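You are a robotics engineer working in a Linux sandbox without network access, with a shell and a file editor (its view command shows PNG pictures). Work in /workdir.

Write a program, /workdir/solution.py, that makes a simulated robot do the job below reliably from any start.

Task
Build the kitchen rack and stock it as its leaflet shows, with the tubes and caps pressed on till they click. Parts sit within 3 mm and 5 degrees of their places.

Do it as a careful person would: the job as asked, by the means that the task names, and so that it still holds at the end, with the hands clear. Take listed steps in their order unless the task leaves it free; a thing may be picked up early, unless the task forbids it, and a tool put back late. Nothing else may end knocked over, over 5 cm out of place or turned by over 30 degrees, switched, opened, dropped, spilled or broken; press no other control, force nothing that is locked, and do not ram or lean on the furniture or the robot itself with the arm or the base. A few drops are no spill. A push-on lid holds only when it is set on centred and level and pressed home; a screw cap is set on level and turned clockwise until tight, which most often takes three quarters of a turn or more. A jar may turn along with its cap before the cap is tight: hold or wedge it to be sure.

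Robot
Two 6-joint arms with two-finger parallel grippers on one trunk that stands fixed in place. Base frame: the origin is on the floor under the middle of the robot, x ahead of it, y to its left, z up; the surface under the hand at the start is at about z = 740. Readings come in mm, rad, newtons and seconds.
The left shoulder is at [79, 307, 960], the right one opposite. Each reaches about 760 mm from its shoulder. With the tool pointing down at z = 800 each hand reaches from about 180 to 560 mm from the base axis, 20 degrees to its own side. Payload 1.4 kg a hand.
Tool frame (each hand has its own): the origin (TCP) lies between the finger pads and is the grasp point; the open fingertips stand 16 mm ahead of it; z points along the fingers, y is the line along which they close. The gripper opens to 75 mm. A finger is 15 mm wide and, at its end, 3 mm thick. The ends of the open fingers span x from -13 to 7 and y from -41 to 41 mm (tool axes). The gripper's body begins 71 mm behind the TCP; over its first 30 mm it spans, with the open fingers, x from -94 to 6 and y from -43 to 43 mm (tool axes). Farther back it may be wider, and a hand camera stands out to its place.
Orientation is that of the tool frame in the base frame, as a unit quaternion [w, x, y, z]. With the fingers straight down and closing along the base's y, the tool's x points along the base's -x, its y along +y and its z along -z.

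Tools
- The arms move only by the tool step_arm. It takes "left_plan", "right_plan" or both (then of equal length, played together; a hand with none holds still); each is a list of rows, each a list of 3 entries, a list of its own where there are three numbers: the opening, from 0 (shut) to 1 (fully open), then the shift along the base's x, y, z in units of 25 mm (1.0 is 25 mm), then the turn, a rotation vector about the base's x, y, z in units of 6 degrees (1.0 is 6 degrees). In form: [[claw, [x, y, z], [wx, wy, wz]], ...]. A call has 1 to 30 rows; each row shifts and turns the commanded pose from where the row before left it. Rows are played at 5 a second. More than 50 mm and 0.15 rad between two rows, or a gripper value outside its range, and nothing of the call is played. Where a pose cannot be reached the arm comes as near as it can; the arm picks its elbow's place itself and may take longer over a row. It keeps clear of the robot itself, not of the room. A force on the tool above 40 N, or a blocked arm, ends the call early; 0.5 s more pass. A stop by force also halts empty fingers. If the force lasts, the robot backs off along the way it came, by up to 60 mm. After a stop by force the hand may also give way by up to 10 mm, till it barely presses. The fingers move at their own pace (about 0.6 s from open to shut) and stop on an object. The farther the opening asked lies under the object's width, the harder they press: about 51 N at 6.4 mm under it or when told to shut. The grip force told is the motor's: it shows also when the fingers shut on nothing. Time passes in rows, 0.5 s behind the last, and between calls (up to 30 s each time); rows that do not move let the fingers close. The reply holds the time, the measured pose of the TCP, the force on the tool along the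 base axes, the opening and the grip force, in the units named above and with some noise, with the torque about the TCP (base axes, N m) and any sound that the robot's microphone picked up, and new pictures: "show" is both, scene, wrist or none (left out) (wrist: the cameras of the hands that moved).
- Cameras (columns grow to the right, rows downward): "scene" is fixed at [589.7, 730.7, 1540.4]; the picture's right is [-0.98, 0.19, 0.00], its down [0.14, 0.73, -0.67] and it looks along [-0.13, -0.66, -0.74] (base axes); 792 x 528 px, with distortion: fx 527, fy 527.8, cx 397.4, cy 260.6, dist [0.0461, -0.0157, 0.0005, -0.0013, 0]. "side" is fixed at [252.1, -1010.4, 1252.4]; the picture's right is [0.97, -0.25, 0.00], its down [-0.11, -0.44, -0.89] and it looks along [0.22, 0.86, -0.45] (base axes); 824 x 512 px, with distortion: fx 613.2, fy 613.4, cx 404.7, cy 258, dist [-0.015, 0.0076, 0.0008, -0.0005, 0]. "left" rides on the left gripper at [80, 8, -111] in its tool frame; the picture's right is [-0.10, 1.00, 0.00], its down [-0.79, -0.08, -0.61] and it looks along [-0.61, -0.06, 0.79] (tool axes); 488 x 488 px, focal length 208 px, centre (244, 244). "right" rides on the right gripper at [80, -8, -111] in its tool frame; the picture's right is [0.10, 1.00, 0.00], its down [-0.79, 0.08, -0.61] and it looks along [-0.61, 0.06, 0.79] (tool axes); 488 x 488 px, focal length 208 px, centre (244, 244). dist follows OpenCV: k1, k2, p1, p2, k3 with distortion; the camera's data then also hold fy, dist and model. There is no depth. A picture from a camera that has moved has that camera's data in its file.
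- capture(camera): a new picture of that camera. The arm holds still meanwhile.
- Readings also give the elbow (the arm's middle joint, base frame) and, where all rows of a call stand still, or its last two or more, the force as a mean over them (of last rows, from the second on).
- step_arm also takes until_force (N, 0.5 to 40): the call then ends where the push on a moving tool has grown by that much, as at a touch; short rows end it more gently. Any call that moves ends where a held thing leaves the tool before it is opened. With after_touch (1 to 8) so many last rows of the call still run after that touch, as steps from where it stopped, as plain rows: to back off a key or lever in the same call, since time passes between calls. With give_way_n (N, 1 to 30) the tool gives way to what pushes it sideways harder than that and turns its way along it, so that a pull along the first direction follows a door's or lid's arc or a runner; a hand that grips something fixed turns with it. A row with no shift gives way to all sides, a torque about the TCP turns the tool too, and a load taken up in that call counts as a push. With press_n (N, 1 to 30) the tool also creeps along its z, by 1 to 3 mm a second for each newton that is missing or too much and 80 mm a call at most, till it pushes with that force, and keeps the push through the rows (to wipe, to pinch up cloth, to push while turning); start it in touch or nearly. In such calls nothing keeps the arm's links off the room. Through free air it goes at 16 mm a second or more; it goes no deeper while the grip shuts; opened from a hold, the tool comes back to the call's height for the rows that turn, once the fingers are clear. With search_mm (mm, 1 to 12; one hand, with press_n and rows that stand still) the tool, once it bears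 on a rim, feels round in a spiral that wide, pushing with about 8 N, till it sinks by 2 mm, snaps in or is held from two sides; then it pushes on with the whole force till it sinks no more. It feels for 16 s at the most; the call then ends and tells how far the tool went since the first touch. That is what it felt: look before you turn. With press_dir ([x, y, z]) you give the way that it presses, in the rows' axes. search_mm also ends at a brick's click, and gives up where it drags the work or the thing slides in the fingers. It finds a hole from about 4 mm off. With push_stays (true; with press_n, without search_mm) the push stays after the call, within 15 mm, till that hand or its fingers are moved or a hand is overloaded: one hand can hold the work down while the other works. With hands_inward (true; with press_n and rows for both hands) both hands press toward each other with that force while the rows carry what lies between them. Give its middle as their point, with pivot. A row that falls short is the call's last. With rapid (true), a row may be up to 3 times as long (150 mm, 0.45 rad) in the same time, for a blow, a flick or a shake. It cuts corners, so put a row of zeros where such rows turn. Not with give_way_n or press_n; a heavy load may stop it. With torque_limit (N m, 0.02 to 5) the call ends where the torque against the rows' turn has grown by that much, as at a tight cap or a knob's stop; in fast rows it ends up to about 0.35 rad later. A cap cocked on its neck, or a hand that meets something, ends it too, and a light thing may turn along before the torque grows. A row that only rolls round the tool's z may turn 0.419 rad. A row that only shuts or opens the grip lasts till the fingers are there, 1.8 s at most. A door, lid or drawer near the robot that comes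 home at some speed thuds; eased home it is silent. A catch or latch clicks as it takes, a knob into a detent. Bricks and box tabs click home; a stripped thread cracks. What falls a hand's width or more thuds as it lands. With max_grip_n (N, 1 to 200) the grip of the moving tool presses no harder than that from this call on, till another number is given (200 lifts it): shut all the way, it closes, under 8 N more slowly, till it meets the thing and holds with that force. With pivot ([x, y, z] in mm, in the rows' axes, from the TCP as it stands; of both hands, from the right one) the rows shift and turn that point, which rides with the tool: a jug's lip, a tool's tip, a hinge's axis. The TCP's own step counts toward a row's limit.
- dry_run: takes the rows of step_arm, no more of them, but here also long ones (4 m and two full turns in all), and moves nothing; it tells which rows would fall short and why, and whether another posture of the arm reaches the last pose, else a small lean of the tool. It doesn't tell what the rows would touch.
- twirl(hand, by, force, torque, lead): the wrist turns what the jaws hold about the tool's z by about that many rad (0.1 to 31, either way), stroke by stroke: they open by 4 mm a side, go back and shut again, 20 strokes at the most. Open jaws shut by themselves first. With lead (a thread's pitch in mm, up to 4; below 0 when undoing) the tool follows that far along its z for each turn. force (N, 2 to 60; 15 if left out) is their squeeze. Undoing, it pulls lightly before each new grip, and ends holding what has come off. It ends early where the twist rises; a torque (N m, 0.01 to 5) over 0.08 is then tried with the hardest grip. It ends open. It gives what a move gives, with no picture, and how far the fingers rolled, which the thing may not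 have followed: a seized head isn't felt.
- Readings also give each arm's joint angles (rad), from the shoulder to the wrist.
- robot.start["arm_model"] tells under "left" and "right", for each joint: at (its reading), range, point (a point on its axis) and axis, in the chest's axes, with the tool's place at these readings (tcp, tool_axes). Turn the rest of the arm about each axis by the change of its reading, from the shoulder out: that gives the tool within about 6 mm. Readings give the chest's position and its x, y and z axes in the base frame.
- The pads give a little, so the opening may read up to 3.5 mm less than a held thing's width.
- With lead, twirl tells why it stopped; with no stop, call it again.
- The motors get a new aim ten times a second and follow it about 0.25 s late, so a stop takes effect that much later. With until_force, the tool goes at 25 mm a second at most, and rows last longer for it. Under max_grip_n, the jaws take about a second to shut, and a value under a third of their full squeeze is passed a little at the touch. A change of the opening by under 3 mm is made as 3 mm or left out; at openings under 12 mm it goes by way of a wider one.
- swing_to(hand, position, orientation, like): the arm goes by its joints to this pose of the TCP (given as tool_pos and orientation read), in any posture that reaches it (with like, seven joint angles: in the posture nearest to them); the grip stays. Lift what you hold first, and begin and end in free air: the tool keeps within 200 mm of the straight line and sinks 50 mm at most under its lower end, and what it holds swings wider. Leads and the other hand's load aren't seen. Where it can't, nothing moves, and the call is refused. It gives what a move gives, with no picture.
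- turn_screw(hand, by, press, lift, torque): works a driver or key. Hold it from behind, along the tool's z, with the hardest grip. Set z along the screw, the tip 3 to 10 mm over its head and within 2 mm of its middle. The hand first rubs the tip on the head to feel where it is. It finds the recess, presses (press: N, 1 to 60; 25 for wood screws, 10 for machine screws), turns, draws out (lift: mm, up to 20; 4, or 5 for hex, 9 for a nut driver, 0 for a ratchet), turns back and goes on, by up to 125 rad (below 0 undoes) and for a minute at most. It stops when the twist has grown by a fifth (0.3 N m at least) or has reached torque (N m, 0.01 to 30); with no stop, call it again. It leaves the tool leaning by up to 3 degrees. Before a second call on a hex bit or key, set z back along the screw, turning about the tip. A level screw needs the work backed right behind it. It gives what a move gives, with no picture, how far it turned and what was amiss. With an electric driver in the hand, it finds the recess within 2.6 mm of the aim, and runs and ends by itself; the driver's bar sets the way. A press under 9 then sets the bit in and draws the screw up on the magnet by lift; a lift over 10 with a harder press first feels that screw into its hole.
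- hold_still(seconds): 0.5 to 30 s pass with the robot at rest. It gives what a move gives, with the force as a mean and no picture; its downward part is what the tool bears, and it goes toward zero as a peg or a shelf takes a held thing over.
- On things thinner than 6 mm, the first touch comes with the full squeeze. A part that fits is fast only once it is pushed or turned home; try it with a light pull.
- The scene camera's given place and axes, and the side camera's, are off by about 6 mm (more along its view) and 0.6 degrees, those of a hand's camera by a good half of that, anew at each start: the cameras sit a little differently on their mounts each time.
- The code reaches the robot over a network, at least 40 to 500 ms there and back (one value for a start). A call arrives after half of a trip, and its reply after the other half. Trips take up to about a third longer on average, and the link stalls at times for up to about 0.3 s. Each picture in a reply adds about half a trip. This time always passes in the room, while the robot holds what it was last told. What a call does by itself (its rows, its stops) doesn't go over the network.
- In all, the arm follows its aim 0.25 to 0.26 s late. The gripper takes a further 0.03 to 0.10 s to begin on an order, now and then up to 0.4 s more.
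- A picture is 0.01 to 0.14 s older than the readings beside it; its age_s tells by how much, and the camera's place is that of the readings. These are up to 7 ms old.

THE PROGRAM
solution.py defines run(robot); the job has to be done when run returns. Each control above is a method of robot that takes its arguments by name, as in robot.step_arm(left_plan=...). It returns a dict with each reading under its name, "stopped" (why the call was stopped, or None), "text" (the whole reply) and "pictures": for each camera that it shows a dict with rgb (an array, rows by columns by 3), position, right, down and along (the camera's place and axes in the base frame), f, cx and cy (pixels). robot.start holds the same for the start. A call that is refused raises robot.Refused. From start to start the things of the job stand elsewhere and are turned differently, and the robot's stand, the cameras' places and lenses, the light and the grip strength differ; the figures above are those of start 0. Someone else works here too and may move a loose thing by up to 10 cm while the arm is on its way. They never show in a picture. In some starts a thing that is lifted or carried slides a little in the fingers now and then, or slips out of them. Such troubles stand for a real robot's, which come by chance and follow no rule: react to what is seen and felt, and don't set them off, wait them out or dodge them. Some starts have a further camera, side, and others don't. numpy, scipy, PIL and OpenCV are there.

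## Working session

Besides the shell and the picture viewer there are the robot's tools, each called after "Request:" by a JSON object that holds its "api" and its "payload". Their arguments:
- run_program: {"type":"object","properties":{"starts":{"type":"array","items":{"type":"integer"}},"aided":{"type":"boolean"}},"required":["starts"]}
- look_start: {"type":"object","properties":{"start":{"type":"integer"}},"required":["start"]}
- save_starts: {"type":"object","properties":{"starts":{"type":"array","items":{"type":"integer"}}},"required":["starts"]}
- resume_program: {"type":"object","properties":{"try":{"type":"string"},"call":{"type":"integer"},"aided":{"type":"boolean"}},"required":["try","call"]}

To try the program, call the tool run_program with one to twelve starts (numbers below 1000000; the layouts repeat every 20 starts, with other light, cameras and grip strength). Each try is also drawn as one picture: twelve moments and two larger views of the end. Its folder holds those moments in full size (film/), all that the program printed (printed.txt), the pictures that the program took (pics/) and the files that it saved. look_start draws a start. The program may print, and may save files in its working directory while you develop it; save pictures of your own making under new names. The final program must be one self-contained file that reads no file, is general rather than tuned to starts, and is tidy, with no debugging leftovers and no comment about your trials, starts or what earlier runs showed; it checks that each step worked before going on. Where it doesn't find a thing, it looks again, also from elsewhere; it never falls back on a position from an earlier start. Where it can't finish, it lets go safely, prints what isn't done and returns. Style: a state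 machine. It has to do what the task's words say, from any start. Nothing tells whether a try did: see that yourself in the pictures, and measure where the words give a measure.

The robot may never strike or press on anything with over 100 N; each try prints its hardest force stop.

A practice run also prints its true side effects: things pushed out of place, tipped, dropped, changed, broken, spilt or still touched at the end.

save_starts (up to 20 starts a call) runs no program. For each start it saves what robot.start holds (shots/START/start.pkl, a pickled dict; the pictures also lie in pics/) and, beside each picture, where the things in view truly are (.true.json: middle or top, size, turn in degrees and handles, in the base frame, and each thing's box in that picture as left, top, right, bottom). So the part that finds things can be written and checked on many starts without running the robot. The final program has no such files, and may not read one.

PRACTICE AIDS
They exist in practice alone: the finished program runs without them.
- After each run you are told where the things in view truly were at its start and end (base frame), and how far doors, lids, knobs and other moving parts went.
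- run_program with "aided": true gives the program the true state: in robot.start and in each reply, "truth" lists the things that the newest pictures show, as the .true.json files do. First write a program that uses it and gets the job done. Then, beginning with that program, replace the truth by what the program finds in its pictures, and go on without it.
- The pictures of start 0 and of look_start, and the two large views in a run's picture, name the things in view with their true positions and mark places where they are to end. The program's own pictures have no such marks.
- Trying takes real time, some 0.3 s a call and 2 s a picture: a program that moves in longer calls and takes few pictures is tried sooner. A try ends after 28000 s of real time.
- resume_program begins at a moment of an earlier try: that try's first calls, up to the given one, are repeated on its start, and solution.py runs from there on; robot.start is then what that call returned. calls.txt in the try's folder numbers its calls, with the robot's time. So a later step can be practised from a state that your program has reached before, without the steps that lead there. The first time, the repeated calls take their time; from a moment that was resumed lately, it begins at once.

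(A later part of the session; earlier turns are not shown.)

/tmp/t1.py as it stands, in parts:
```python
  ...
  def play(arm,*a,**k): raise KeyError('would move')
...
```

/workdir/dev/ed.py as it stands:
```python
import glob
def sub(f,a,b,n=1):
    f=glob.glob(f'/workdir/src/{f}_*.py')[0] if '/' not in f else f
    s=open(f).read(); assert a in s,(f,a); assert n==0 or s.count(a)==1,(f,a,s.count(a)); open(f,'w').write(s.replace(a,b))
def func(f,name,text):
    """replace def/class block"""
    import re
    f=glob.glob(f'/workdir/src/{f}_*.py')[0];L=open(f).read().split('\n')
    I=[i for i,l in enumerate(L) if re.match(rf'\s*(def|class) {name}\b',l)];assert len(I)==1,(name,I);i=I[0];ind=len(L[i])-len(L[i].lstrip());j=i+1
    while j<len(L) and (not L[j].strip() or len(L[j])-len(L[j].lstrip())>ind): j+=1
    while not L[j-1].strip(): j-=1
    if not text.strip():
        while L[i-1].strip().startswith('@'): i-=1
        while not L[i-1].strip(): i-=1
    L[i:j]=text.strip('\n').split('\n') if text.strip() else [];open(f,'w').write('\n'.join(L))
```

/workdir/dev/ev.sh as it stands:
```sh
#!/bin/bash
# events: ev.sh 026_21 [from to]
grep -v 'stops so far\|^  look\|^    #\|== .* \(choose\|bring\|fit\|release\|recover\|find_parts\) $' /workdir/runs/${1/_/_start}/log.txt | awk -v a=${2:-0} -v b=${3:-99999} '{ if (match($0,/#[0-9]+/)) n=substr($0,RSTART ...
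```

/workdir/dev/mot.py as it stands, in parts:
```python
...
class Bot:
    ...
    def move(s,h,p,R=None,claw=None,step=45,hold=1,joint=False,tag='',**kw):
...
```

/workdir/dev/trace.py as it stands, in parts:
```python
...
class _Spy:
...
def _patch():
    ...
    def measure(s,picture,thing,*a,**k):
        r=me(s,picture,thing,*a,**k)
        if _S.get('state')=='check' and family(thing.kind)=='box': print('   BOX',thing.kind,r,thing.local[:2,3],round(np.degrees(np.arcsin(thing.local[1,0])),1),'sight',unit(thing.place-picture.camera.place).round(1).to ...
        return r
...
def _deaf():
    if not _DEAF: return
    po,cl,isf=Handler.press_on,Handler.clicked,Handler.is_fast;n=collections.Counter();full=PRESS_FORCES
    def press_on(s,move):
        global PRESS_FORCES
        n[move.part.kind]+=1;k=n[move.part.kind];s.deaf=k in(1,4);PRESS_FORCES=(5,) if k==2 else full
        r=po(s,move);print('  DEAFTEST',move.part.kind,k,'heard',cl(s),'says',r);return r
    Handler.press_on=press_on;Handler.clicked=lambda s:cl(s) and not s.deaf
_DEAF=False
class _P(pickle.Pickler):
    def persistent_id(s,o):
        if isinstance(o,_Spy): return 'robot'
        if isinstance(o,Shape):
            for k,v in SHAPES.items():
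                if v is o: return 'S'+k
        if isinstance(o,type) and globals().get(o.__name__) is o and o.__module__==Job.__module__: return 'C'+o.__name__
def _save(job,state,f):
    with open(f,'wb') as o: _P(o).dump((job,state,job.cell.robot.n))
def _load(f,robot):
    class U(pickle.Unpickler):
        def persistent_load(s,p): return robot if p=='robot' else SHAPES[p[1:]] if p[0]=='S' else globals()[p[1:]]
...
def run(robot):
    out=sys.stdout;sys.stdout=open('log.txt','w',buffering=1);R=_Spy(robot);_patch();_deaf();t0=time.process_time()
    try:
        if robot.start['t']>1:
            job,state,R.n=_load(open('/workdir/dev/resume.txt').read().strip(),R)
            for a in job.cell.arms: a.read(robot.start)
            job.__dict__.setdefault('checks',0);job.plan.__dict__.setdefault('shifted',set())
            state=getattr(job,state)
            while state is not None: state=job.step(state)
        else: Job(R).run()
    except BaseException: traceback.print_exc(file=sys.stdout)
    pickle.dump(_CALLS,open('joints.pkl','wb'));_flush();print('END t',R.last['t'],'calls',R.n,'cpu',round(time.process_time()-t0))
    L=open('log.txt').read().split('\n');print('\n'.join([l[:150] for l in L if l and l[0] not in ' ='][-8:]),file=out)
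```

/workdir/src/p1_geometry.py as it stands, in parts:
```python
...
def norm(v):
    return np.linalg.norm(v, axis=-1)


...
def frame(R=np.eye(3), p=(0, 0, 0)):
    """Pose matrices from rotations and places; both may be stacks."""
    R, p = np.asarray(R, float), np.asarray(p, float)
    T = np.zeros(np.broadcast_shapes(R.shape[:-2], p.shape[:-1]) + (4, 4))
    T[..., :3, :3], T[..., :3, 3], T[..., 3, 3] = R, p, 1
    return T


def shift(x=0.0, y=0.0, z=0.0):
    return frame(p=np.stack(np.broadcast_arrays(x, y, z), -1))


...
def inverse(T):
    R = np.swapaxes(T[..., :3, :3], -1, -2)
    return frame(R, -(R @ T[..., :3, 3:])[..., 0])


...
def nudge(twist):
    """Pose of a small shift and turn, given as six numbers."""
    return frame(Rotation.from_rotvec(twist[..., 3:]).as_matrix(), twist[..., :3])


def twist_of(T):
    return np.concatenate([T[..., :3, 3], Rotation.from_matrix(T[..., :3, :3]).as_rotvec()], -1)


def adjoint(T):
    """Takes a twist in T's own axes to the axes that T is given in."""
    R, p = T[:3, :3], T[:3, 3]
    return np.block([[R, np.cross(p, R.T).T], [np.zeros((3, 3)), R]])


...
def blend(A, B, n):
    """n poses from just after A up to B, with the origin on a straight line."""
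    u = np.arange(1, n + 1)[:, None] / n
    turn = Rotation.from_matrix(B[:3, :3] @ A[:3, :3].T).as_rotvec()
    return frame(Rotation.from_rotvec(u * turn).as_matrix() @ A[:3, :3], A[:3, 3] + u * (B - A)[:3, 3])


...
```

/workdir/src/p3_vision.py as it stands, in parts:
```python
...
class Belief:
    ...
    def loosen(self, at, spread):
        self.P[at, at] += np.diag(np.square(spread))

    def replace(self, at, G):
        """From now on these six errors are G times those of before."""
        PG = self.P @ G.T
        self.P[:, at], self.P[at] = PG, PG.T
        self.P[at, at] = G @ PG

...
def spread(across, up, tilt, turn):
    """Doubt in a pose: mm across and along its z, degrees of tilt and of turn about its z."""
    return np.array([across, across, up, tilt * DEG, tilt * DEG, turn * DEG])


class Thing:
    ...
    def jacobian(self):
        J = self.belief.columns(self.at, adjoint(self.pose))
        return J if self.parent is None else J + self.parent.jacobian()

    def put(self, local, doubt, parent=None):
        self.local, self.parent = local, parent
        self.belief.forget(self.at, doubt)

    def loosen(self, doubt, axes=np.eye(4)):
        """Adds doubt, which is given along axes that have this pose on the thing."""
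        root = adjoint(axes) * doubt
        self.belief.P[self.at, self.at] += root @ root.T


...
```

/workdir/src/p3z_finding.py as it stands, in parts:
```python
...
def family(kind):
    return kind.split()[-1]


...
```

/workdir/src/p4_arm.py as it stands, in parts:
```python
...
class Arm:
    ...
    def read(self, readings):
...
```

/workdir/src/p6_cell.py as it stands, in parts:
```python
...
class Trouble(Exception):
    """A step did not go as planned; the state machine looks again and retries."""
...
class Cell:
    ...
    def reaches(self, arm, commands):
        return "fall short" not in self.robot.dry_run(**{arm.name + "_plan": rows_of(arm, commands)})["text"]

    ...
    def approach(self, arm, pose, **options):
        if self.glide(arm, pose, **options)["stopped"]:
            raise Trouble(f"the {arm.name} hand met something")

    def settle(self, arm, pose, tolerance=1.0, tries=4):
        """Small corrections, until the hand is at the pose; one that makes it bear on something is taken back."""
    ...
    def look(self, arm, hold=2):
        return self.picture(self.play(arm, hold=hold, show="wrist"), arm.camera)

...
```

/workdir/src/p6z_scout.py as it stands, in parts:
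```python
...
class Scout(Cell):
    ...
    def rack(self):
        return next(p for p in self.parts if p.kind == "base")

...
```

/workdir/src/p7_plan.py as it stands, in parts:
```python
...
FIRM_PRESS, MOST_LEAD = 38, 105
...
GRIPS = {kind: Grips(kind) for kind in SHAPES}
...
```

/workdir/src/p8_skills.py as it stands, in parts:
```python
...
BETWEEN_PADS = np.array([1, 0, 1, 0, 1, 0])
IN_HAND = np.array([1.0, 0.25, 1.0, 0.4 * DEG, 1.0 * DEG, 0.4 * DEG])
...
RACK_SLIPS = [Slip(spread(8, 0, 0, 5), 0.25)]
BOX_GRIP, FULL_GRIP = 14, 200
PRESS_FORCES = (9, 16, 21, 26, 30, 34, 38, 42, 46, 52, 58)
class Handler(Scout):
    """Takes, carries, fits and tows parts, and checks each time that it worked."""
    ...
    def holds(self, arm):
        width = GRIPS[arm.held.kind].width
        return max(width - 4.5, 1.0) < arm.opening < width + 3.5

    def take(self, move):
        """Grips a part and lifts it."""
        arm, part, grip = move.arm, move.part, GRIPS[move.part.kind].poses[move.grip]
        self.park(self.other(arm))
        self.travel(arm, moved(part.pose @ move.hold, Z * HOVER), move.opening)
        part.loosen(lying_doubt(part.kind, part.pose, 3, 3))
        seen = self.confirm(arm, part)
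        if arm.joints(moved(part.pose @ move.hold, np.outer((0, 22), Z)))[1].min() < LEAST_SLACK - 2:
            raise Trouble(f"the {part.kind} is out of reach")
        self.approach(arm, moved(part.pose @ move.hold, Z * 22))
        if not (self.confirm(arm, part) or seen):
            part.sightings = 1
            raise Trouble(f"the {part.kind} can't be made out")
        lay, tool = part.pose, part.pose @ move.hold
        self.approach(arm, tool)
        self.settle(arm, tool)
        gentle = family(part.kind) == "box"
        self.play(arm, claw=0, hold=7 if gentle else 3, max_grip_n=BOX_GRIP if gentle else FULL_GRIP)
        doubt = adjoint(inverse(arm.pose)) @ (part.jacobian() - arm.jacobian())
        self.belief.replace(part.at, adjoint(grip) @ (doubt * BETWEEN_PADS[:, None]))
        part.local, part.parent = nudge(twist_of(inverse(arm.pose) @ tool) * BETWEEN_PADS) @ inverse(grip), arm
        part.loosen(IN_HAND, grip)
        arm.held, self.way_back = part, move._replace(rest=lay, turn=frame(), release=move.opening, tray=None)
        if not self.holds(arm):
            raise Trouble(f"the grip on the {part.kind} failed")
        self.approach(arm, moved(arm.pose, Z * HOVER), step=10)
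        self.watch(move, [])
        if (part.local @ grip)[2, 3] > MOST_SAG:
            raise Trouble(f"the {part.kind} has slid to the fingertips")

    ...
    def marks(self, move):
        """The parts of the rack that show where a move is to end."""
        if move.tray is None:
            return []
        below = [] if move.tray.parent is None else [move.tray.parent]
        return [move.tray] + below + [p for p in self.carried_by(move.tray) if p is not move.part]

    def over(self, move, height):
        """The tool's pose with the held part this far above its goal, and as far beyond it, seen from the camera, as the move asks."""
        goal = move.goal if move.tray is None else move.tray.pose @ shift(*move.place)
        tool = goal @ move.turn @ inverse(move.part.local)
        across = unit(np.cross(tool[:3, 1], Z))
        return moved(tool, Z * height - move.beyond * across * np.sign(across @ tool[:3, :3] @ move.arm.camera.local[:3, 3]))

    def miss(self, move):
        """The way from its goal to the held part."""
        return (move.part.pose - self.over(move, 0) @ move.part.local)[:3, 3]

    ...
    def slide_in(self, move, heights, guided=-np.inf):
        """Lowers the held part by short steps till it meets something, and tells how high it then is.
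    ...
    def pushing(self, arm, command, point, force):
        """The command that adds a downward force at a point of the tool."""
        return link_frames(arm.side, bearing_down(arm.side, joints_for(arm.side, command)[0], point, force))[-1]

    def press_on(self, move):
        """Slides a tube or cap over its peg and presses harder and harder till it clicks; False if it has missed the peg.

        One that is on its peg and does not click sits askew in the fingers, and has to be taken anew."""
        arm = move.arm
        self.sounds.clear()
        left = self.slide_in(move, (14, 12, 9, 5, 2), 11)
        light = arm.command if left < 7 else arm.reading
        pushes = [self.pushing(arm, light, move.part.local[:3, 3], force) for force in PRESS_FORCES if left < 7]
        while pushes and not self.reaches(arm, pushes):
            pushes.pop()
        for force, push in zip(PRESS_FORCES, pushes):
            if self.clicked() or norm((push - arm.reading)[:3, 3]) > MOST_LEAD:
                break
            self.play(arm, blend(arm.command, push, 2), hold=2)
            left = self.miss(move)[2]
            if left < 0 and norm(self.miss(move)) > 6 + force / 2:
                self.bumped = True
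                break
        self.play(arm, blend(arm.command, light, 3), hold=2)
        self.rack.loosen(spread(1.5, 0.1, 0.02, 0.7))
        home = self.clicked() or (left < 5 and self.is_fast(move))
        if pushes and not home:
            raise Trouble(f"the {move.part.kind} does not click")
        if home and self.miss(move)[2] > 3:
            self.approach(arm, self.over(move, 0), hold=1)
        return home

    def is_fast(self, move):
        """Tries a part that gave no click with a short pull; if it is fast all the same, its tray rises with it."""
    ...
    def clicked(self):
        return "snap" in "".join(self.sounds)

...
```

```bash
cd /workdir/dev; python3 - <<'E'
from ed import *
sub('p8','''        lay, tool = part.pose, part.pose @ move.hold
        self.approach(arm, tool)
        self.settle(arm, tool)
        gentle = family(part.kind) == "box"
        self.play(arm, claw=0, hold=7 if gentle else 3, max_grip_n=BOX_GRIP if gentle else FULL_GRIP)
        doubt = adjoint(inverse(arm.pose)) @ (part.jacobian() - arm.jacobian())
        self.belief.replace(part.at, adjoint(grip) @ (doubt * BETWEEN_PADS[:, None]))
        part.local, part.parent = nudge(twist_of(inverse(arm.pose) @ tool) * BETWEEN_PADS) @ inverse(grip), arm
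        part.loosen(IN_HAND, grip)
        arm.held, self.way_back = part, move._replace(rest=lay, turn=frame(), release=move.opening, tray=None)
        if not self.holds(arm):
            raise Trouble(f"the grip on the {part.kind} failed")
''','''        self.way_back = move._replace(rest=part.pose, turn=frame(), release=move.opening, tray=None)
        self.grasp(move, part.pose @ move.hold)
''')
sub('p8','''    def take(self, move):''','''    def grasp(self, move, tool):
        """Brings the open hand to a pose at the part and shuts it; the pads centre the part between them."""
        arm, part, grip = move.arm, move.part, GRIPS[move.part.kind].poses[move.grip]
        self.approach(arm, tool)
        self.settle(arm, tool)
        gentle = family(part.kind) == "box"
        self.play(arm, claw=0, hold=7 if gentle else 3, max_grip_n=BOX_GRIP if gentle else FULL_GRIP)
        doubt = adjoint(inverse(arm.pose)) @ (part.jacobian() - arm.jacobian())
        self.belief.replace(part.at, adjoint(grip) @ (doubt * BETWEEN_PADS[:, None]))
        part.local, part.parent = nudge(twist_of(inverse(arm.pose) @ tool) * BETWEEN_PADS) @ inverse(grip), arm
        part.loosen(IN_HAND, grip)
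        arm.held = part
        if not self.holds(arm):
            raise Trouble(f"the grip on the {part.kind} failed")

    def take(self, move):''')
func('p8','press_on','''
    def ease_off(self, arm, command):
        """Goes back from a push on the rack, which may have shifted a little."""
        self.play(arm, blend(arm.command, command, 3), hold=2)
        self.rack.loosen(spread(1.5, 0.1, 0.02, 0.7))

    def bear_down(self, move):
        """Presses the held part harder and harder, till it clicks, the arm can do no more or the rack slides."""
        arm, light = move.arm, move.arm.command
        pushes = [self.pushing(arm, light, move.part.local[:3, 3], force) for force in PRESS_FORCES]
        while pushes and not self.reaches(arm, pushes):
            pushes.pop()
        for force, push in zip(PRESS_FORCES, pushes):
            if self.clicked() or norm((push - arm.reading)[:3, 3]) > MOST_LEAD:
                break
            stopped = self.play(arm, blend(arm.command, push, 2), hold=2)["stopped"]
            if stopped or (self.miss(move)[2] < 0 and norm(self.miss(move)) > 6 + 0.7 * force):
                self.bumped = True
                break
        self.ease_off(arm, light)

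    def regrip(self, move):
        """Lets go of a part that is on its peg, so that it rights itself, and grips it anew."""
        arm, part = move.arm, move.part
        self.play(arm, [arm.reading], hold=2)
        self.play(arm, claw=move.release, hold=3)
        picture = self.look(arm)
        arm.held = None
        part.put(shift(*move.place) @ shift(z=1) @ move.turn, spread(0.5, 1.5, 1, 0.01), move.tray)
        for thing in self.marks(move) + [part]:
            self.measure(picture, thing, RACK_SLIPS * (thing is move.tray))
        part.put(part.pose, spread(1, 1, 1, 0.01))
        self.grasp(move, part.pose @ GRIPS[part.kind].poses[move.grip])

    def press_on(self, move):
        """Slides a tube or cap over its peg and presses it home; False if it has missed the peg.

        One that jams on its peg or does not click sits askew in the fingers."""
        self.sounds.clear()
        left = self.slide_in(move, (14, 12, 9, 5, 2), 11)
        if left > 7:
            self.ease_off(move.arm, move.arm.reading)
            return False
        if left > 5:
            self.regrip(move)
        for _ in range(3):
            self.bear_down(move)
            if self.clicked():
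                break
            self.regrip(move)
        if not (self.clicked() or self.is_fast(move)):
            raise Trouble(f"the {move.part.kind} does not click")
        if self.miss(move)[2] > 3:
            self.approach(move.arm, self.over(move, 0), hold=1)
        return True
''')
E
grep -n "def spread" -A5 ../src/p1_geometry.py; grep -n "class Belief" -A50 ../src/p3_vision.py | cut -d- -f2- | head -64; cat ../build.sh
```

```text
3:class Belief:
    """One Gaussian over the errors of the arms, the cameras and the parts' places."""

    def __init__(self):
        self.x, self.P = np.zeros(0), np.zeros((0, 0))
        self.things = []

    def add(self, spread, mean=0.0):
        at = slice(len(self.x), len(self.x) + len(spread))
        self.x = np.r_[self.x, np.zeros(len(spread)) + mean]
        self.P = np.pad(self.P, (0, len(spread)))
        self.forget(at, spread)
        return at

    def forget(self, at, spread):
        self.P[at], self.P[:, at] = 0, 0
        self.P[at, at] = np.diag(np.square(spread))

    def loosen(self, at, spread):
        self.P[at, at] += np.diag(np.square(spread))

    def replace(self, at, G):
        """From now on these six errors are G times those of before."""
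        PG = self.P @ G.T
        self.P[:, at], self.P[at] = PG, PG.T
        self.P[at, at] = G @ PG

    def columns(self, at, block):
        J = np.zeros((6, len(self.x)))
        J[:, at] = block
        return J

    @contextlib.contextmanager
    def on_trial(self):
        """Whatever is taken in meanwhile is forgotten again."""
        x, P, poses = self.x.copy(), self.P.copy(), [thing.local for thing in self.things]
        yield
        self.x, self.P = x, P
        for thing, pose in zip(self.things, poses):
            thing.local = pose

    def update(self, G, step, information):
        """Takes in a fit that moved the twist G x by step and added this information on it."""
        PG = self.P @ G.T
        S = G @ PG
        self.x += PG @ np.linalg.solve(S + 1e-12 * np.eye(6), step)
        self.P -= PG @ np.linalg.solve(information @ S + np.eye(6), information) @ PG.T
        self.P = (self.P + self.P.T) / 2
        for thing in self.things:
            change = nudge(self.x[thing.at])
            thing.local, self.x[thing.at] = thing.local @ change, 0
#!/bin/bash
cd /workdir; python3 - "$@" <<'P'
import glob,sys
s='\n\n\n'.join(open(f).read().strip('\n') for f in sorted(glob.glob('src/p*.py')))+'\n'
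if 'dev' in sys.argv: s+=open('dev/trace.py').read()
compile(s,'s','exec');open('solution.py','w').write(s);print(len(s.split('\n')),'lines')
P
```

```bash
cd /workdir; ./build.sh dev; echo /workdir/runs/048_start151/ck0757_fit.pkl > dev/resume.txt
```

```text
2788 lines
```

Request:
{"api": "resume_program", "payload": {"try": "048_start151", "call": 757, "aided": true}}

```text
start 151: the program ran to its end; ended at 1869 s after 308 calls; force stops 0; side effects: none; picture: runs/049_start151/film.png
truly, at the start (base frame, mm): rack base middle [551.0, 110.0, 757.0], turned -90.0 degrees; rack shelf middle [734.0, 478.0, 762.0], turned -160.0 degrees; rack shelf middle [767.0, -222.0, 762.0], turned -172.0 degrees; food bag box middle [480.0, 400.0, 765.0], turned 157.0 degrees; glove box middle [595.0, -183.0, 758.0], turned -90.0 degrees; baking paper box middle [684.0, 74.0, 760.0], turned -89.0 degrees; long tube middle [401.0, 234.0, 751.0], turned 117.0 degrees; short tube middle [493.0, -213.0, 751.0], turned -57.0 degrees; corner cap middle [509.0, -70.0, 750.0], turned -20.0 degrees; long tube middle [299.0, 61.0, 751.0], turned 123.0 degrees; short tube middle [419.0, 81.0, 751.0], turned -116.0 degrees; corner cap middle [526.0, 262.0, 750.0], turned 68.0 degrees; long tube middle [568.0, 543.0, 751.0], turned 2.0 degrees; short tube middle [330.0, -117.0, 751.0], turned 172.0 degrees; corner cap middle [402.0, 12.0, 750.0], turned 146.0 degrees; long tube middle [338.0, 565.0, 751.0], turned 7.0 degrees
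truly, at the end (base frame, mm): rack base middle [346.0, -135.0, 757.0], turned -89.0 degrees; rack shelf middle [346.0, -134.0, 856.0], turned 91.0 degrees; rack shelf middle [346.0, -134.0, 934.0], turned -89.0 degrees; food bag box middle [346.0, -134.0, 772.0], turned 91.0 degrees; glove box middle [346.0, -134.0, 868.0], turned -89.0 degrees; baking paper box middle [346.0, -133.0, 948.0], turned -89.0 degrees; long tube middle [401.0, -38.0, 804.0], turned 67.0 degrees; short tube middle [403.0, -230.0, 894.0], turned -98.0 degrees; corner cap middle [401.0, -38.0, 953.0], turned -79.0 degrees; long tube middle [291.0, -232.0, 804.0], turned 54.0 degrees; short tube middle [401.0, -38.0, 894.0], turned 67.0 degrees; corner cap middle [289.0, -39.0, 953.0], turned -38.0 degrees; long tube middle [289.0, -40.0, 804.0], turned -3.0 degrees; short tube middle [291.0, -231.0, 894.0], turned -117.0 degrees; corner cap middle [291.0, -231.0, 953.0], turned 136.0 degrees; long tube middle [403.0, -230.0, 804.0], turned 116.0 degrees
release: the yellow box is off its place
The rack is built and stocked.
END t 1869.3 calls 1065 cpu 41
```

```bash
cd /workdir/runs/049_start151; awk '/== #757 /,/== #8[1-9][0-9] .* take/' log.txt | cut -c1-220 | sed -E 's/ +/ /g' | grep -v 'stops so far' | tail -n +28 | head -40; cd /workdir/dev; ./ev.sh 049_151 900 2000
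```

```text
 look #791 r pink box q0.96 n75 s1.1 [-0.1 0.1 -0.8][-0.1 -0.1 0.2] T[18 7 0]y1t1/0
== #791 t1406.6 bring 
 look #794 r pink box q0.76 n75 s0.3 [ 0.1 0. -0.1][ 0. -0. 0.] T[9 4 0]y2t1/1 | beige sh q0.78 n26 s1.6 [ 0.4 0.9 -1.2][-0.1 0. -0.3] T[ 8 3 -2]y1t0/0 | short tu q0.87 n38 s2.0 [-0.7 -0.6 0.1][-0.2 0.3 0.2] T
 look #797 r pink box q0.80 n75 s0.6 [ 0.1 0.1 -0. ][ 0. -0. 0.] T[ 9 2 -2]y1t1/0 | beige sh q0.92 n39 s1.2 [-0.3 -0.4 0.1][0. 0.2 0.2] T[ 8 3 -2]y1t0/0 | short tu q0.81 n30 s2.4 [ 0.4 -0.6 -0.7][-0.1 -0.2 -0. ] T
 look #800 r pink box q0.77 n75 s0.3 [ 0.1 0. -0. ][-0. -0. 0.] T[ 9 3 -2]y1t0/0 | beige sh q0.95 n35 s1.1 [0.3 0. 0.1][ 0.1 0.1 -0. ] T[ 8 3 -2]y1t0/0 | short tu q0.74 n21 s0.6 [-0.2 -0.1 -0.2][ 0. -0. 0.] T[10
== #803 t1429.2 fit 
 #804 t1430.5 miss [-0.1 0.2 4.6] [ 0.1 -0.3 0.2] lead [ 2.2 0.4 -2.2] F[2.2 0.1 0.3] w54.8 g12.9
 #805 t1431.7 miss [0.4 0.2 2.5] [ 0. -0.1 0.2] lead [ 1.7 0.5 -2.5] F[-2.2 -0.8 0.3] w54.8 g13.4
 #806 t1433.0 miss [-0. -0.3 0.9] [-0. 0.1 -0.1] lead [ 1.8 0.8 -2.8] F[0.3 0.1 1. ] w54.8 g12.4
== #806 t1433.0 release 
 #807 t1434.5 miss [ 0.2 -0.5 0.3] [-0.1 0.1 -0.3] lead [ 1.6 1.1 -2.3] F[-2.5 -0.9 -0. ] w74.8 g0.1
 look #809 r beige sh q0.92 n43 s1.1 [-0.8 -0.1 -0.2][-0.1 0.3 -0.1] T[ 8 3 -2]y1t0/0 | short tu q0.79 n25 s0.2 [ 0.1 -0.1 -0.1][0. 0. 0.] T[ 6 3 -3]t0/180 | short tu q0.87 n36 s0.9 [-0. -0.4 -0.1][-0.1 0. 0.1] T
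== #809 t1437.2 choose 
== #809 t1437.2 take orange shelf right cost -2.1 from [ 761. -234.7 752. ] to [ 338.5 -138.5 926.1] beige shelf grip 61 at [-25. 73.8 13. ] open 20.0/20.0 z [0.81, 0.09, -0.57] -> z [-0.01, 0.82, -0.57] x [0.0, -0
 look #812 r orange s q0.86 n123 s1.1 f0.82 v0.29 [ 2.9 0.3 -0. ][-0.2 -0. -0.1] T[ 8 14 0]y1t0/0
 look #814 r orange s q0.85 n125 s0.9 f0.70 v0.45 [ 0.6 -0. -0.2][-0.1 0.1 0.1] T[ 8 14 0]y1t0/0
 #817 t1453.0 lead [-0.1 -0.1 -3.9] F[-4.6 -1.4 2.5] w2.5 g52.6
 look #819 r orange s q0.89 n106 s1.5 [-0.1 -0. -0.3][ 0.3 -0.1 0.3] T[ 8 12 -2]y1t2/1
== #819 t1456.2 bring 
 look #821 r orange s NO q0.82 n110 s7.9 [-0.3 -0. -1.1][ 0.3 1. -0. ] T[ 9 4 -5]y1t3/1 | orange s q0.83 n123 s1.4 [-0.5 -0. -1.4][ 0.3 1.2 -0. ] T[ 9 4 -4]y1t3/2 | orange s NO q0.84 n123 s0.8 [-0.6 -0.1 -1.4][ 0
 look #824 r orange s q0.85 n123 s1.0 [-0.1 0. -0. ][ 0.1 -0. 0. ] T[ 9 4 -3]y1t0/0 | beige sh q0.67 n46 s2.0 [ 0.5 -0.1 -0.3][ 0.1 -0.1 -0.4] T[ 8 3 -2]y2t0/0 | short tu q0.59 n13 s0.6 [-0.1 0.3 0.1][ 0. 0. -0
 look #827 r orange s q0.85 n123 s0.9 [ 0.1 -0. -0. ][ 0.1 -0. 0. ] T[10 4 -4]y0t1/1 | beige sh q0.73 n42 s1.4 [-0.3 -0.3 0. ][ 0.2 -0. -0. ] T[ 8 2 -2]y2t0/0 | short tu q0.68 n9 s0.7 [-0.1 0.3 0.1][ 0. 0. -
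== #830 t1476.4 fit 
 #831 t1477.7 miss [-0.5 0.5 14.6] [0.3 0.1 0.1] lead [ -1.2 -0.1 -10.3] F[-0.4 0.4 1.4] w2.2 g53.0
 #832 t1479.0 miss [-1.3 1.5 13.2] [0.6 0.2 0.1] lead [ 0.2 -1.4 -12.4] F[ 1.3 -1.8 7.2] w2.2 g53.2
 #833 t1480.2 miss [-2. 2.4 12.3] [1.2 0.2 0.1] lead [ 2.1 -3. -16.3] F[-2.4 -3.8 13.9] w2.2 g52.5
 #834 t1481.7 miss [ 5.3 -4.5 23. ] [-2.1 -0.9 -0. ] lead [-2.8 0.2 -7.8] F[ 0.2 -1.2 -4.7] w2.2 g52.8
 #835 t1482.7 miss [ 0.8 -4.1 24.1] [-1.7 -0.3 -0.1] lead [-3.7 3.9 -6.7] F[-3.5 1.4 -3.4] w2.2 g53.3
 #836 t1483.8 miss [ 0.5 -3.6 24.4] [-1.5 -0.3 -0.1] lead [-3.6 3.7 -7. ] F[ 0.7 0.5 -0. ] w2.2 g53.1
 look #836 r orange s NO q0.74 n55 s5.6 [-0.1 -0. 0.5][-0.1 0.4 0.1] T[ 9 4 -5]y1t3/2 | orange s NO q0.80 n123 s3.0 [-0.1 -0. 3.6][-0.4 -1.1 0.1] T[ 9 4 -5]y1t3/2 | orange s q0.83 n123 s1.3 [-0. 0. 3.6][-0.
 #837 t1486.9 miss [-1.2 -0.8 22.4] [-0. 0. 0.1] lead [-1.9 4. -7.1] F[ 0.1 -1. 0.2] w2.2 g53.4
 #838 t1487.8 miss [-0.6 0.4 19.3] [ 0. -0. 0.1] lead [-1.4 3.7 -7.3] F[-0.4 -1.1 0.9] w2.2 g53.1
 #839 t1488.9 miss [-0.6 0.5 19.2] [ 0. -0. 0.1] lead [-1.4 3.6 -7.2] F[-0.2 -1.4 1.3] w2.2 g53.0
 look #839 r orange s q0.82 n123 s1.4 [ 0.3 0.1 -0.2][ 0.2 0. -0. ] T[ 9 3 -7]y1t3/0 | beige sh q0.76 n48 s2.2 [ 0. -0.4 0.1][ 0.1 0. -0.3] T[ 9 2 -2]y2t0/0 | pink box q0.91 n24 s2.5 [-1.1 -0.5 -0.3][-0.1 -0.1 
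 #840 t1490.7 miss [-0.7 1.5 18.2] [ 0.4 0.5 -0.1] lead [-0.7 2.2 -8.3] F[ 1.1 -4.2 2.2] w2.2 g53.2
 #841 t1492.0 miss [-1.1 1.2 17.6] [ 0.5 0.6 -0.2] lead [ 0. 1.5 -9.3] F[-0.2 -1.4 2.5] w2.2 g53.0
 #842 t1493.2 miss [-2. 1.9 17. ] [ 0.8 0.4 -0.2] lead [ 2.1 -0.3 -9.8] F[ 2. -2.2 2.4] w2.2 g52.8
 #843 t1494.5 miss [-0.7 0.5 17.4] [ 0.6 0.2 -0.2] lead [ 2.7 -0.5 -10.4] F[-4.5 0.6 -2.3] w2.2 g52.9
 #844 t1495.8 miss [-0. -0.4 15.5] [-0.2 0.1 0.1] lead [ 3. -0.6 -9.9] F[-3.5 0.3 -2.2] w2.2 g53.2
 #845 t1497.1 miss [ 0.2 0.3 13. ] [-0.4 -0. 0.3] lead [ 2.7 -0.7 -10. ] F[-0.1 -0.7 0.7] w2.2 g52.8
#926 cap left cost -0 from [526 259 739] to [281 -38 944] orange shelf grip 4 open 42/42 sl 153 44
#959 cap left cost 5 from [396 9 739] to [280 -233 944] orange shelf grip 7 open 42/42 sl 121 12
#994 yellow box left cost -1 from [575 57 740] to [338 -136 930] orange shelf grip 21 open 75/75 sl 22 50
release: the yellow box is off its place
#1033 yellow box right cost 0 from [337 -134 930] to [338 -136 930] orange shelf grip 12 open 75/75 sl 99 98
#1062 check 
 BOX blue box True [0 -0] -0 sight [0, 0, -0]
 BOX pink box True [-0 -0] -0 sight [0, 0, -0]
#1064 finish 
The rack is built and stocked.
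END t 1869 calls 1065 cpu 41
```

```bash
cd /workdir/runs/049_start151; head -32 log.txt | cut -c1-170 | sed -E 's/ +/ /g' | grep -v 'stops so far'; grep -n "off its place" -B12 log.txt | cut -c1-260 | sed -E 's/ +/ /g' | head -24
```

```text
== #757 t1354.2 fit 
 #758 t1355.5 miss [-0.9 2.4 15.2] [ 1.1 -0.3 0.5] lead [ 1.8 -2.9 -4.9] F[ 1.3 -0.7 4.8] w21.0 g52.9
 #759 t1356.8 miss [-0.1 2.7 14.1] [1. 0.1 0.6] lead [ 1.3 -5. -6.6] F[-2.4 -0.5 1.1] w21.0 g53.0
 #760 t1358.1 miss [ 0.1 2.1 11.3] [0.6 0. 0.5] lead [ 1.8 -7.1 -8.5] F[-0.1 0.8 3.3] w21.0 g52.8
 #761 t1359.3 miss [-0.1 1.8 6.6] [ 0.5 -0.1 0. ] lead [ 2.1 -8.8 -10.3] F[1.9 0.2 8.6] w21.0 g52.9
 #762 t1360.6 miss [-0.9 2.6 5.2] [ 0.9 0.3 -0.2] lead [ 3. -9.5 -13.6] F[-0.9 -4.2 15.3] w21.0 g53.2
 #763 t1361.9 miss [-0.4 4.9 7.7] [ 0.9 0.6 -0.2] lead [-0.4 -2.7 -2.6] F[-4.1 -3.1 -1.3] w21.0 g52.7
 #764 t1363.4 miss [0.2 5.8 9.1] [ 0.8 0.6 -0.1] lead [-1. -3.6 -4. ] F[-3.8 -2.3 -1.1] w40.0 g0.1
 #765 t1364.4 miss [0.4 6. 9. ] [ 0.9 0.4 -0.1] lead [-1.1 -3.6 -4.1] F[-3.1 -2.2 -0.5] w40.0 g0.0
 look #765 r beige sh q0.93 n34 s1.2 [-0.8 0.6 -0.4][ 0.1 -0. 0.2] T[ 9 3 -2]y2t0/0 | short tu q0.77 n65 s1.0 [ 0.3 0. -0.3][-0. -0.1 0. ] T[ 6 3 -3]t0/180 | sh
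 #766 t1366.5 lead [ 1.5 -1.5 -1.2] F[0.7 1.7 0.5] w40.0 g0.1
 #767 t1367.5 lead [ 2.2 -1. -0.5] F[-0.4 0.9 0.7] w40.0 g0.1
 #768 t1368.6 lead [-0. -2. -2.3] F[-4.7 -0.5 -0.3] w40.0 g0.1
 #769 t1369.7 lead [ 0. -1.6 -2.9] F[-4.3 0.9 -0.3] w40.0 g0.0
 #770 t1371.1 lead [ 0.9 -1.7 -3.1] F[-4.1 -0.3 -0.1] w20.8 g52.5
 #772 t1372.8 miss [-2.5 0. -0.5] [-0.4 -0.4 0.5] lead [ -2. -12.9 -17.1] F[2. 0.1 8.5] w20.8 g52.7
 !! #773 t1374.3 snap
 #773 t1374.3 miss [-4.9 -1.1 -3. ] [-0.8 0.3 0.5] lead [ -3.8 -22. -26.3] F[ 1.5 0.8 14. ] w20.8 g52.6
 #774 t1375.9 miss [-1.4 1.1 0.2] [-0.3 -0.4 0.4] lead [ 1.8 -2.5 -1.9] F[2.2 0.5 0.1] w20.8 g52.7
== #774 t1375.9 release 
 #775 t1377.6 miss [-0.9 1.4 0.1] [-0.2 -0.6 0.3] lead [ 1.4 -2.6 -1.8] F[ 3.2 0.3 -0.1] w39.8 g0.1
 look #777 r beige sh q0.91 n31 s1.6 [-0.1 -0.7 -1. ][-0. -0.2 0.3] T[ 8 2 -2]y1t0/0 | short tu q0.74 n64 s2.4 [ 0.9 -0.6 -0.3][-0. -0.2 0.2] T[ 6 3 -3]t0/180 | sh
== #777 t1380.3 choose 
== #777 t1380.3 take pink box right cost -2.5 from [ 248.1 -618.4 740. ] to [ 338.5 -138.4 852.2] beige shelf grip 12 at [ 0. 0. 22.] open 75.0/75.0 z [0.21, -0.37, -0
 look #781 r pink box q0.88 n82 s1.7 f0.71 v1.00 [ 0.1 -0.9 1.2][-0.1 -0.5 -0.1] T[20 6 0]y1t0/0
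 look #783 r pink box q0.90 n85 s1.5 f0.66 v1.00 [0.1 0.9 0.2][ 0.1 -0.1 0.1] T[19 6 0]y1t0/0
 #789 t1403.5 lead [ 0.4 1.4 -2.4] F[ 0.6 -1.1 0.3] w54.8 g13.1
 look #791 r pink box q0.96 n75 s1.1 [-0.1 0.1 -0.8][-0.1 -0.1 0.2] T[18 7 0]y1t1/0
== #791 t1406.6 bring 
 look #794 r pink box q0.76 n75 s0.3 [ 0.1 0. -0.1][ 0. -0. 0.] T[9 4 0]y2t1/1 | beige sh q0.78 n26 s1.6 [ 0.4 0.9 -1.2][-0.1 0. -0.3] T[ 8 3 -2]y1t0/0 | short tu
 look #797 r pink box q0.80 n75 s0.6 [ 0.1 0.1 -0. ][ 0. -0. 0.] T[ 9 2 -2]y1t1/0 | beige sh q0.92 n39 s1.2 [-0.3 -0.4 0.1][0. 0.2 0.2] T[ 8 3 -2]y1t0/0 | short tu
 look #800 r pink box q0.77 n75 s0.3 [ 0.1 0. -0. ][-0. -0. 0.] T[ 9 3 -2]y1t0/0 | beige sh q0.95 n35 s1.1 [0.3 0. 0.1][ 0.1 0.1 -0. ] T[ 8 3 -2]y1t0/0 | short tu
190- #1020 t1784.6 miss [ 0.9 0.8 11.3] [0.2 0.1 0.2] lead [ 2.3 -2.3 -4.8] F[-1.2 0.6 0.8] w54.8 g13.4
191- look #1020 l yellow b q0.83 n38 s1.0 [-0. 0. 0.][ 0. 0.1 -0. ] T[ 8 3 -2]y1t0/0 | orange s q0.74 n18 s1.3 [-0.2 0. -0.5][ 0. -0.2 0.1] T[ 8 2 -3]y2t0/0 | cap NO q0.45 n14 s2.4 [-0.1 0.5 0.3][-0.2 -0.5 -0.1] T[ 6 0 -2]t0/0 | cap q0.60 n17 s0.
192- #1021 t1786.4 miss [0.4 1.3 7.3] [-0. -0. 0.2] lead [ 3.6 -2.5 -5.1] F[ 0.3 -0.2 1.4] w54.8 g13.5
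193- #1022 t1787.6 miss [0.5 1.1 7. ] [ 0.1 -0. 0.1] lead [ 3.2 -3.6 -4.4] F[-3.8 3.8 -1.1] w54.8 g13.0
194- #1023 t1788.9 miss [ 2.2 -1.1 6.1] [-0.3 -0.2 0.1] lead [ 0.9 -2.6 -4. ] F[-2.1 2.2 0.2] w54.8 g13.9
195- #1024 t1790.2 miss [ 1.2 -0.7 5. ] [-0.2 -0.1 0.1] lead [ 0.2 -1.9 -3.1] F[ 3.3 -3.2 -0.2] w54.8 g14.1
196- #1025 t1791.5 miss [ 1.2 -1.4 6.2] [-0.2 -0.2 -0. ] lead [-0.9 -0.5 -3. ] F[-0.6 0.4 -3.1] w54.8 g13.0
197- #1026 t1792.8 miss [ 0.1 -0.1 3.7] [ 0. -0. 0.] lead [-1.2 -0.6 -3.1] F[ 4.6 -4.3 -1. ] w54.8 g13.3
198- #1027 t1794.0 miss [-0.4 0.3 2.7] [ 0.1 0.1 -0. ] lead [-0.7 -0.8 -3.7] F[ 3.8 -3.9 -0.3] w54.8 g13.3
199- #1028 t1795.3 miss [-1.1 1.1 0.8] [0.3 0.2 0. ] lead [ 0.1 -1.9 -3.9] F[ 2. -1.8 0.4] w54.8 g13.6
200-== #1028 t1795.3 release 
201- #1029 t1796.8 miss [-0.8 0.3 1.8] [ 0.2 0.1 -0. ] lead [-0. -0.9 -4.6] F[-1.8 2.1 -1.1] w74.8 g0.1
202:release: the yellow box is off its place
```

```bash
cd /workdir; python3 - <<'E'
s=open('dev/trace.py').read()
s=s.replace("_DEAF=False\n","""_DEAF=False
_REGRIP=True
def _regrip():
    if not _REGRIP: return
    po,bd=Handler.press_on,Handler.bear_down
    def press_on(s,move):
        s.skip=True;return po(s,move)
    def bear_down(s,move):
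        if s.skip: s.skip=False;print('  FORCED REGRIP')
        else: bd(s,move)
    Handler.press_on,Handler.bear_down=press_on,bear_down
""").replace("_patch();_deaf();","_patch();_deaf();_regrip();")
open('dev/trace.py','w').write(s)
E
./build.sh dev; df -h /workdir | tail -1; uptime
```

```text
2798 lines
/dev/vda        252G   29G   53G  36% /
 23:55:34 up 22:04,  0 users,  load average: 0.14, 0.12, 0.04
```

Request:
{"api": "run_program", "payload": {"starts": [171,164,176], "aided": true}}

```text
start 171: the program ran to its end; ended at 1935 s after 974 calls; force stops 0; side effects: none; picture: runs/050_start171/film.png
truly, at the start (base frame, mm): rack base middle [551.0, 110.0, 757.0], turned -90.0 degrees; rack shelf middle [734.0, 478.0, 762.0], turned -160.0 degrees; rack shelf middle [767.0, -222.0, 762.0], turned -172.0 degrees; food bag box middle [480.0, 400.0, 765.0], turned 157.0 degrees; glove box middle [595.0, -183.0, 758.0], turned -90.0 degrees; baking paper box middle [684.0, 74.0, 760.0], turned -89.0 degrees; long tube middle [401.0, 234.0, 751.0], turned 117.0 degrees; short tube middle [493.0, -213.0, 751.0], turned -57.0 degrees; corner cap middle [509.0, -70.0, 750.0], turned -20.0 degrees; long tube middle [299.0, 61.0, 751.0], turned 123.0 degrees; short tube middle [419.0, 81.0, 751.0], turned -116.0 degrees; corner cap middle [526.0, 262.0, 750.0], turned 68.0 degrees; long tube middle [568.0, 543.0, 751.0], turned 2.0 degrees; short tube middle [330.0, -117.0, 751.0], turned 172.0 degrees; corner cap middle [402.0, 12.0, 750.0], turned 146.0 degrees; long tube middle [338.0, 565.0, 751.0], turned 7.0 degrees
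truly, at the end (base frame, mm): rack base middle [351.0, -142.0, 757.0], turned -88.0 degrees; rack shelf middle [351.0, -142.0, 856.0], turned 92.0 degrees; rack shelf middle [351.0, -141.0, 934.0], turned -88.0 degrees; food bag box middle [350.0, -142.0, 772.0], turned 92.0 degrees; glove box middle [351.0, -141.0, 868.0], turned -88.0 degrees; baking paper box middle [350.0, -140.0, 948.0], turned -89.0 degrees; long tube middle [404.0, -45.0, 804.0], turned 68.0 degrees; short tube middle [410.0, -236.0, 894.0], turned -125.0 degrees; corner cap middle [410.0, -236.0, 953.0], turned -120.0 degrees; long tube middle [410.0, -237.0, 804.0], turned 68.0 degrees; short tube middle [404.0, -44.0, 894.0], turned 64.0 degrees; corner cap middle [292.0, -47.0, 953.0], turned -39.0 degrees; long tube middle [298.0, -240.0, 804.0], turned 70.0 degrees; short tube middle [292.0, -48.0, 894.0], turned 99.0 degrees; corner cap middle [298.0, -239.0, 953.0], turned 138.0 degrees; long tube middle [292.0, -48.0, 804.0], turned 68.0 degrees
bring: the short tube slipped out
The rack is built and stocked.
END t 1934.9 calls 974 cpu 163

start 164: the program ran to its end; ended at 1407 s after 884 calls; force stops 0; side effects: none; picture: runs/050_start164/film.png
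truly, at the start (base frame, mm): rack base middle [551.0, -40.0, 757.0], turned -90.0 degrees; rack shelf middle [666.0, 254.0, 762.0], turned -92.0 degrees; rack shelf middle [649.0, -392.0, 762.0], turned -82.0 degrees; food bag box middle [504.0, 200.0, 765.0], turned -93.0 degrees; glove box middle [378.0, -494.0, 758.0], turned 50.0 degrees; baking paper box middle [686.0, -150.0, 760.0], turned -92.0 degrees; long tube middle [406.0, 94.0, 751.0], turned -34.0 degrees; short tube middle [424.0, -115.0, 751.0], turned -3.0 degrees; corner cap middle [429.0, 198.0, 750.0], turned 6.0 degrees; long tube middle [497.0, 379.0, 751.0], turned -158.0 degrees; short tube middle [390.0, -19.0, 751.0], turned 83.0 degrees; corner cap middle [325.0, -134.0, 750.0], turned 114.0 degrees; long tube middle [320.0, 273.0, 751.0], turned 159.0 degrees; short tube middle [524.0, -284.0, 751.0], turned 0.0 degrees; corner cap middle [411.0, -298.0, 750.0], turned -142.0 degrees; long tube middle [362.0, 141.0, 751.0], turned -12.0 degrees
truly, at the end (base frame, mm): rack base middle [375.0, -70.0, 757.0], turned 179.0 degrees; rack shelf middle [375.0, -69.0, 856.0], turned 179.0 degrees; rack shelf middle [376.0, -70.0, 934.0], turned -1.0 degrees; food bag box middle [376.0, -70.0, 772.0], turned 179.0 degrees; glove box middle [375.0, -69.0, 868.0], turned -1.0 degrees; baking paper box middle [375.0, -68.0, 948.0], turned 180.0 degrees; long tube middle [278.0, -124.0, 804.0], turned -59.0 degrees; short tube middle [470.0, -127.0, 894.0], turned -101.0 degrees; corner cap middle [279.0, -125.0, 953.0], turned 40.0 degrees; long tube middle [279.0, -12.0, 804.0], turned 60.0 degrees; short tube middle [280.0, -12.0, 894.0], turned 175.0 degrees; corner cap middle [471.0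, -127.0, 953.0], turned 46.0 degrees; long tube middle [471.0, -15.0, 804.0], turned -151.0 degrees; short tube middle [278.0, -124.0, 894.0], turned -61.0 degrees; corner cap middle [280.0, -13.0, 953.0], turned -37.0 degrees; long tube middle [470.0, -127.0, 804.0], turned 133.0 degrees
bring: the short tube slipped out
The rack is built and stocked.
END t 1407.0 calls 884 cpu 131

start 176: the program ran to its end; ended at 1523 s after 811 calls; force stops 0; side effects: none; picture: runs/050_start176/film.png
truly, at the start (base frame, mm): rack base middle [546.0, 22.0, 757.0], turned -87.0 degrees; rack shelf middle [685.0, 382.0, 762.0], turned -116.0 degrees; rack shelf middle [738.0, -385.0, 762.0], turned -4.0 degrees; food bag box middle [507.0, 313.0, 765.0], turned -80.0 degrees; glove box middle [498.0, -411.0, 758.0], turned -180.0 degrees; baking paper box middle [684.0, -7.0, 760.0], turned -85.0 degrees; long tube middle [302.0, 114.0, 751.0], turned 126.0 degrees; short tube middle [259.0, -170.0, 751.0], turned 9.0 degrees; corner cap middle [425.0, 338.0, 750.0], turned -91.0 degrees; long tube middle [334.0, 404.0, 751.0], turned -63.0 degrees; short tube middle [330.0, 7.0, 751.0], turned 138.0 degrees; corner cap middle [403.0, 113.0, 750.0], turned 152.0 degrees; long tube middle [693.0, 186.0, 751.0], turned -17.0 degrees; short tube middle [402.0, -196.0, 751.0], turned -158.0 degrees; corner cap middle [391.0, -79.0, 750.0], turned -171.0 degrees; long tube middle [297.0, 185.0, 751.0], turned 85.0 degrees
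truly, at the end (base frame, mm): rack base middle [367.0, -23.0, 757.0], turned 179.0 degrees; rack shelf middle [367.0, -23.0, 856.0], turned 178.0 degrees; rack shelf middle [367.0, -23.0, 934.0], turned -2.0 degrees; food bag box middle [367.0, -23.0, 772.0], turned 178.0 degrees; glove box middle [367.0, -22.0, 868.0], turned 179.0 degrees; baking paper box middle [367.0, -22.0, 948.0], turned -2.0 degrees; long tube middle [273.0, 35.0, 804.0], turned 22.0 degrees; short tube middle [273.0, 36.0, 894.0], turned -45.0 degrees; corner cap middle [273.0, 36.0, 953.0], turned 142.0 degrees; long tube middle [462.0, -81.0, 804.0], turned 71.0 degrees; short tube middle [270.0, -76.0, 894.0], turned -92.0 degrees; corner cap middle [270.0, -76.0, 953.0], turned 144.0 degrees; long tube middle [465.0, 31.0, 804.0], turned 6.0 degrees; short tube middle [465.0, 30.0, 894.0], turned 153.0 degrees; corner cap middle [461.0, -81.0, 953.0], turned -140.0 degrees; long tube middle [270.0, -77.0, 804.0], turned 53.0 degrees
take: things have moved around the long tube
The rack is built and stocked.
END t 1522.8 calls 811 cpu 118
```

```bash
cd /workdir/runs; for d in 050_*; do echo $d $(grep -c FORCED $d/log.txt) $(grep -c snap $d/log.txt); done; cd ../dev; python3 pr5.py 050; python3 bx.py 050; grep -h "slipped out" -B6 ../runs/050_start171/log.txt ../runs/050_start164/log.txt | cut -c1-200 | sed -E 's/ +/ /g'
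```

```text
050_start164 12 12
050_start171 12 12
050_start176 12 12
164 l14r:7-15/-4 l0l:13-18/-4 l0l:22-25/-5 l14r:27-29/-6 s15r:13-16/-7 s13r:24-26/-5 s12r:17-19/-7 s17r:16-20/-6 c4r:12-15/-3 c5r:18-22/-8 c4r:7-14/-2 c6r:7-12/-1
171 l15l:12-18/-6 l15l:23-24/-8 l4l:25-27/-17 l8l:25-26/-20 s15l:25-26/-12 s14r:13-16/-4 s14r:15-17/-4 s15r:18-19/-5 c4r:6-12/-3 c4r:20-23/-8 c4l:23-24/-10 c7l:24-24/-21
176 l0l:26-28/-14 l1l:17-21/-6 l4l:13-17/-2 l4l:19-23/-4 s15r:13-20/-5 s2r:25-26/-11 s14r:24-26/-8 s15r:6-12/-4 c4r:24-28/-12 c4l:12-16/-5 c4l:18-19/-2 c5l:11-16/-4
050_164 # 341 blue l g12 lean 25 true x -1.0 y -1.0 seen x -0.9 y -0.8 q0.93 n 86 dyaw 0 cho 
050_164 # 626 pink r g12 lean 25 true x  0.0 y -1.0 seen x  0.6 y -0.6 q0.81 n 86 dyaw 0 cho 
050_164 # 877 yell r g21 lean 54 true x  1.0 y -2.0 seen x  1.5 y -1.0 q0.76 n 60 dyaw 1 cho <<<
050_171 # 441 blue l g15 lean 36 true x  0.0 y -1.0 seen x -0.2 y -0.2 q0.90 n 71 dyaw 0 cho 
050_171 # 713 pink r g12 lean 24 true x -1.0 y  0.0 seen x -0.7 y -0.2 q0.75 n 72 dyaw 0 cho 
050_171 # 971 yell l g21 lean 53 true x  1.0 y -1.0 seen x  1.5 y -0.9 q0.66 n 67 dyaw -1 cho 
050_176 # 591 pink r g12 lean 25 true x  1.0 y -1.0 seen x  1.0 y -1.0 q0.80 n 86 dyaw 0 cho 
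050_176 # 808 yell l g12 lean 26 true x  0.0 y  1.0 seen x  0.3 y  0.5 q0.88 n 59 dyaw 0 cho 
8 mean [ 0.13 -0.74  0.41 -0.52] sd [0.78 0.83 0.88 0.49] resid sd [0.27 0.47]
 look #58 r short tu q0.55 n59 s2.5 [-1.6 -1.4 -0.8][-0.3 0. 0.1] T[7 2 0]t90/90 | short tu NO q0.51 n59 s1.1 f0.57 v1.00 [-1.4 -2. -0.8][-0.8 0.1 -0. ] T[8 2 0]t90/90
 #62 t180.1 lead [ 1.7 -2. -3.3] F[-2.1 -1.8 1.5] w20.7 g53.8
 look #64 r short tu q0.71 n42 s1.3 [-0.4 -0. 1.3][ 0.3 0.2 -0. ] T[10 1 0]t90/90
== #64 t183.7 bring 
 ?? #65 stopped in row 9 (right hand): the held thing left the tool; the commanded pose is now the measured one
 !! #65 t187.3 stopped in row 9 (right hand): the held thing left the tool; the commanded pose is now the measured one thud
bring: the short tube slipped out
--
 look #376 r short tu q0.73 n62 s1.2 f0.61 v1.00 [0.7 0.3 0.5][0.3 0.1 0.1] T[4 2 0]t90/90
 #380 t645.1 lead [ 1.5 0.6 -0.7] F[-1.3 1.9 1.8] w20.5 g54.7
 look #382 r short tu q0.89 n52 s0.9 [ 0.5 -0.1 0.9][ 0.3 0.2 -0. ] T[ 4 1 -1]t90/90
== #382 t648.0 bring 
 ?? #383 stopped in row 8 (right hand): the held thing left the tool; the commanded pose is now the measured one
 !! #383 t651.0 stopped in row 8 (right hand): the held thing left the tool; the commanded pose is now the measured one thud
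bring: the short tube slipped out
```

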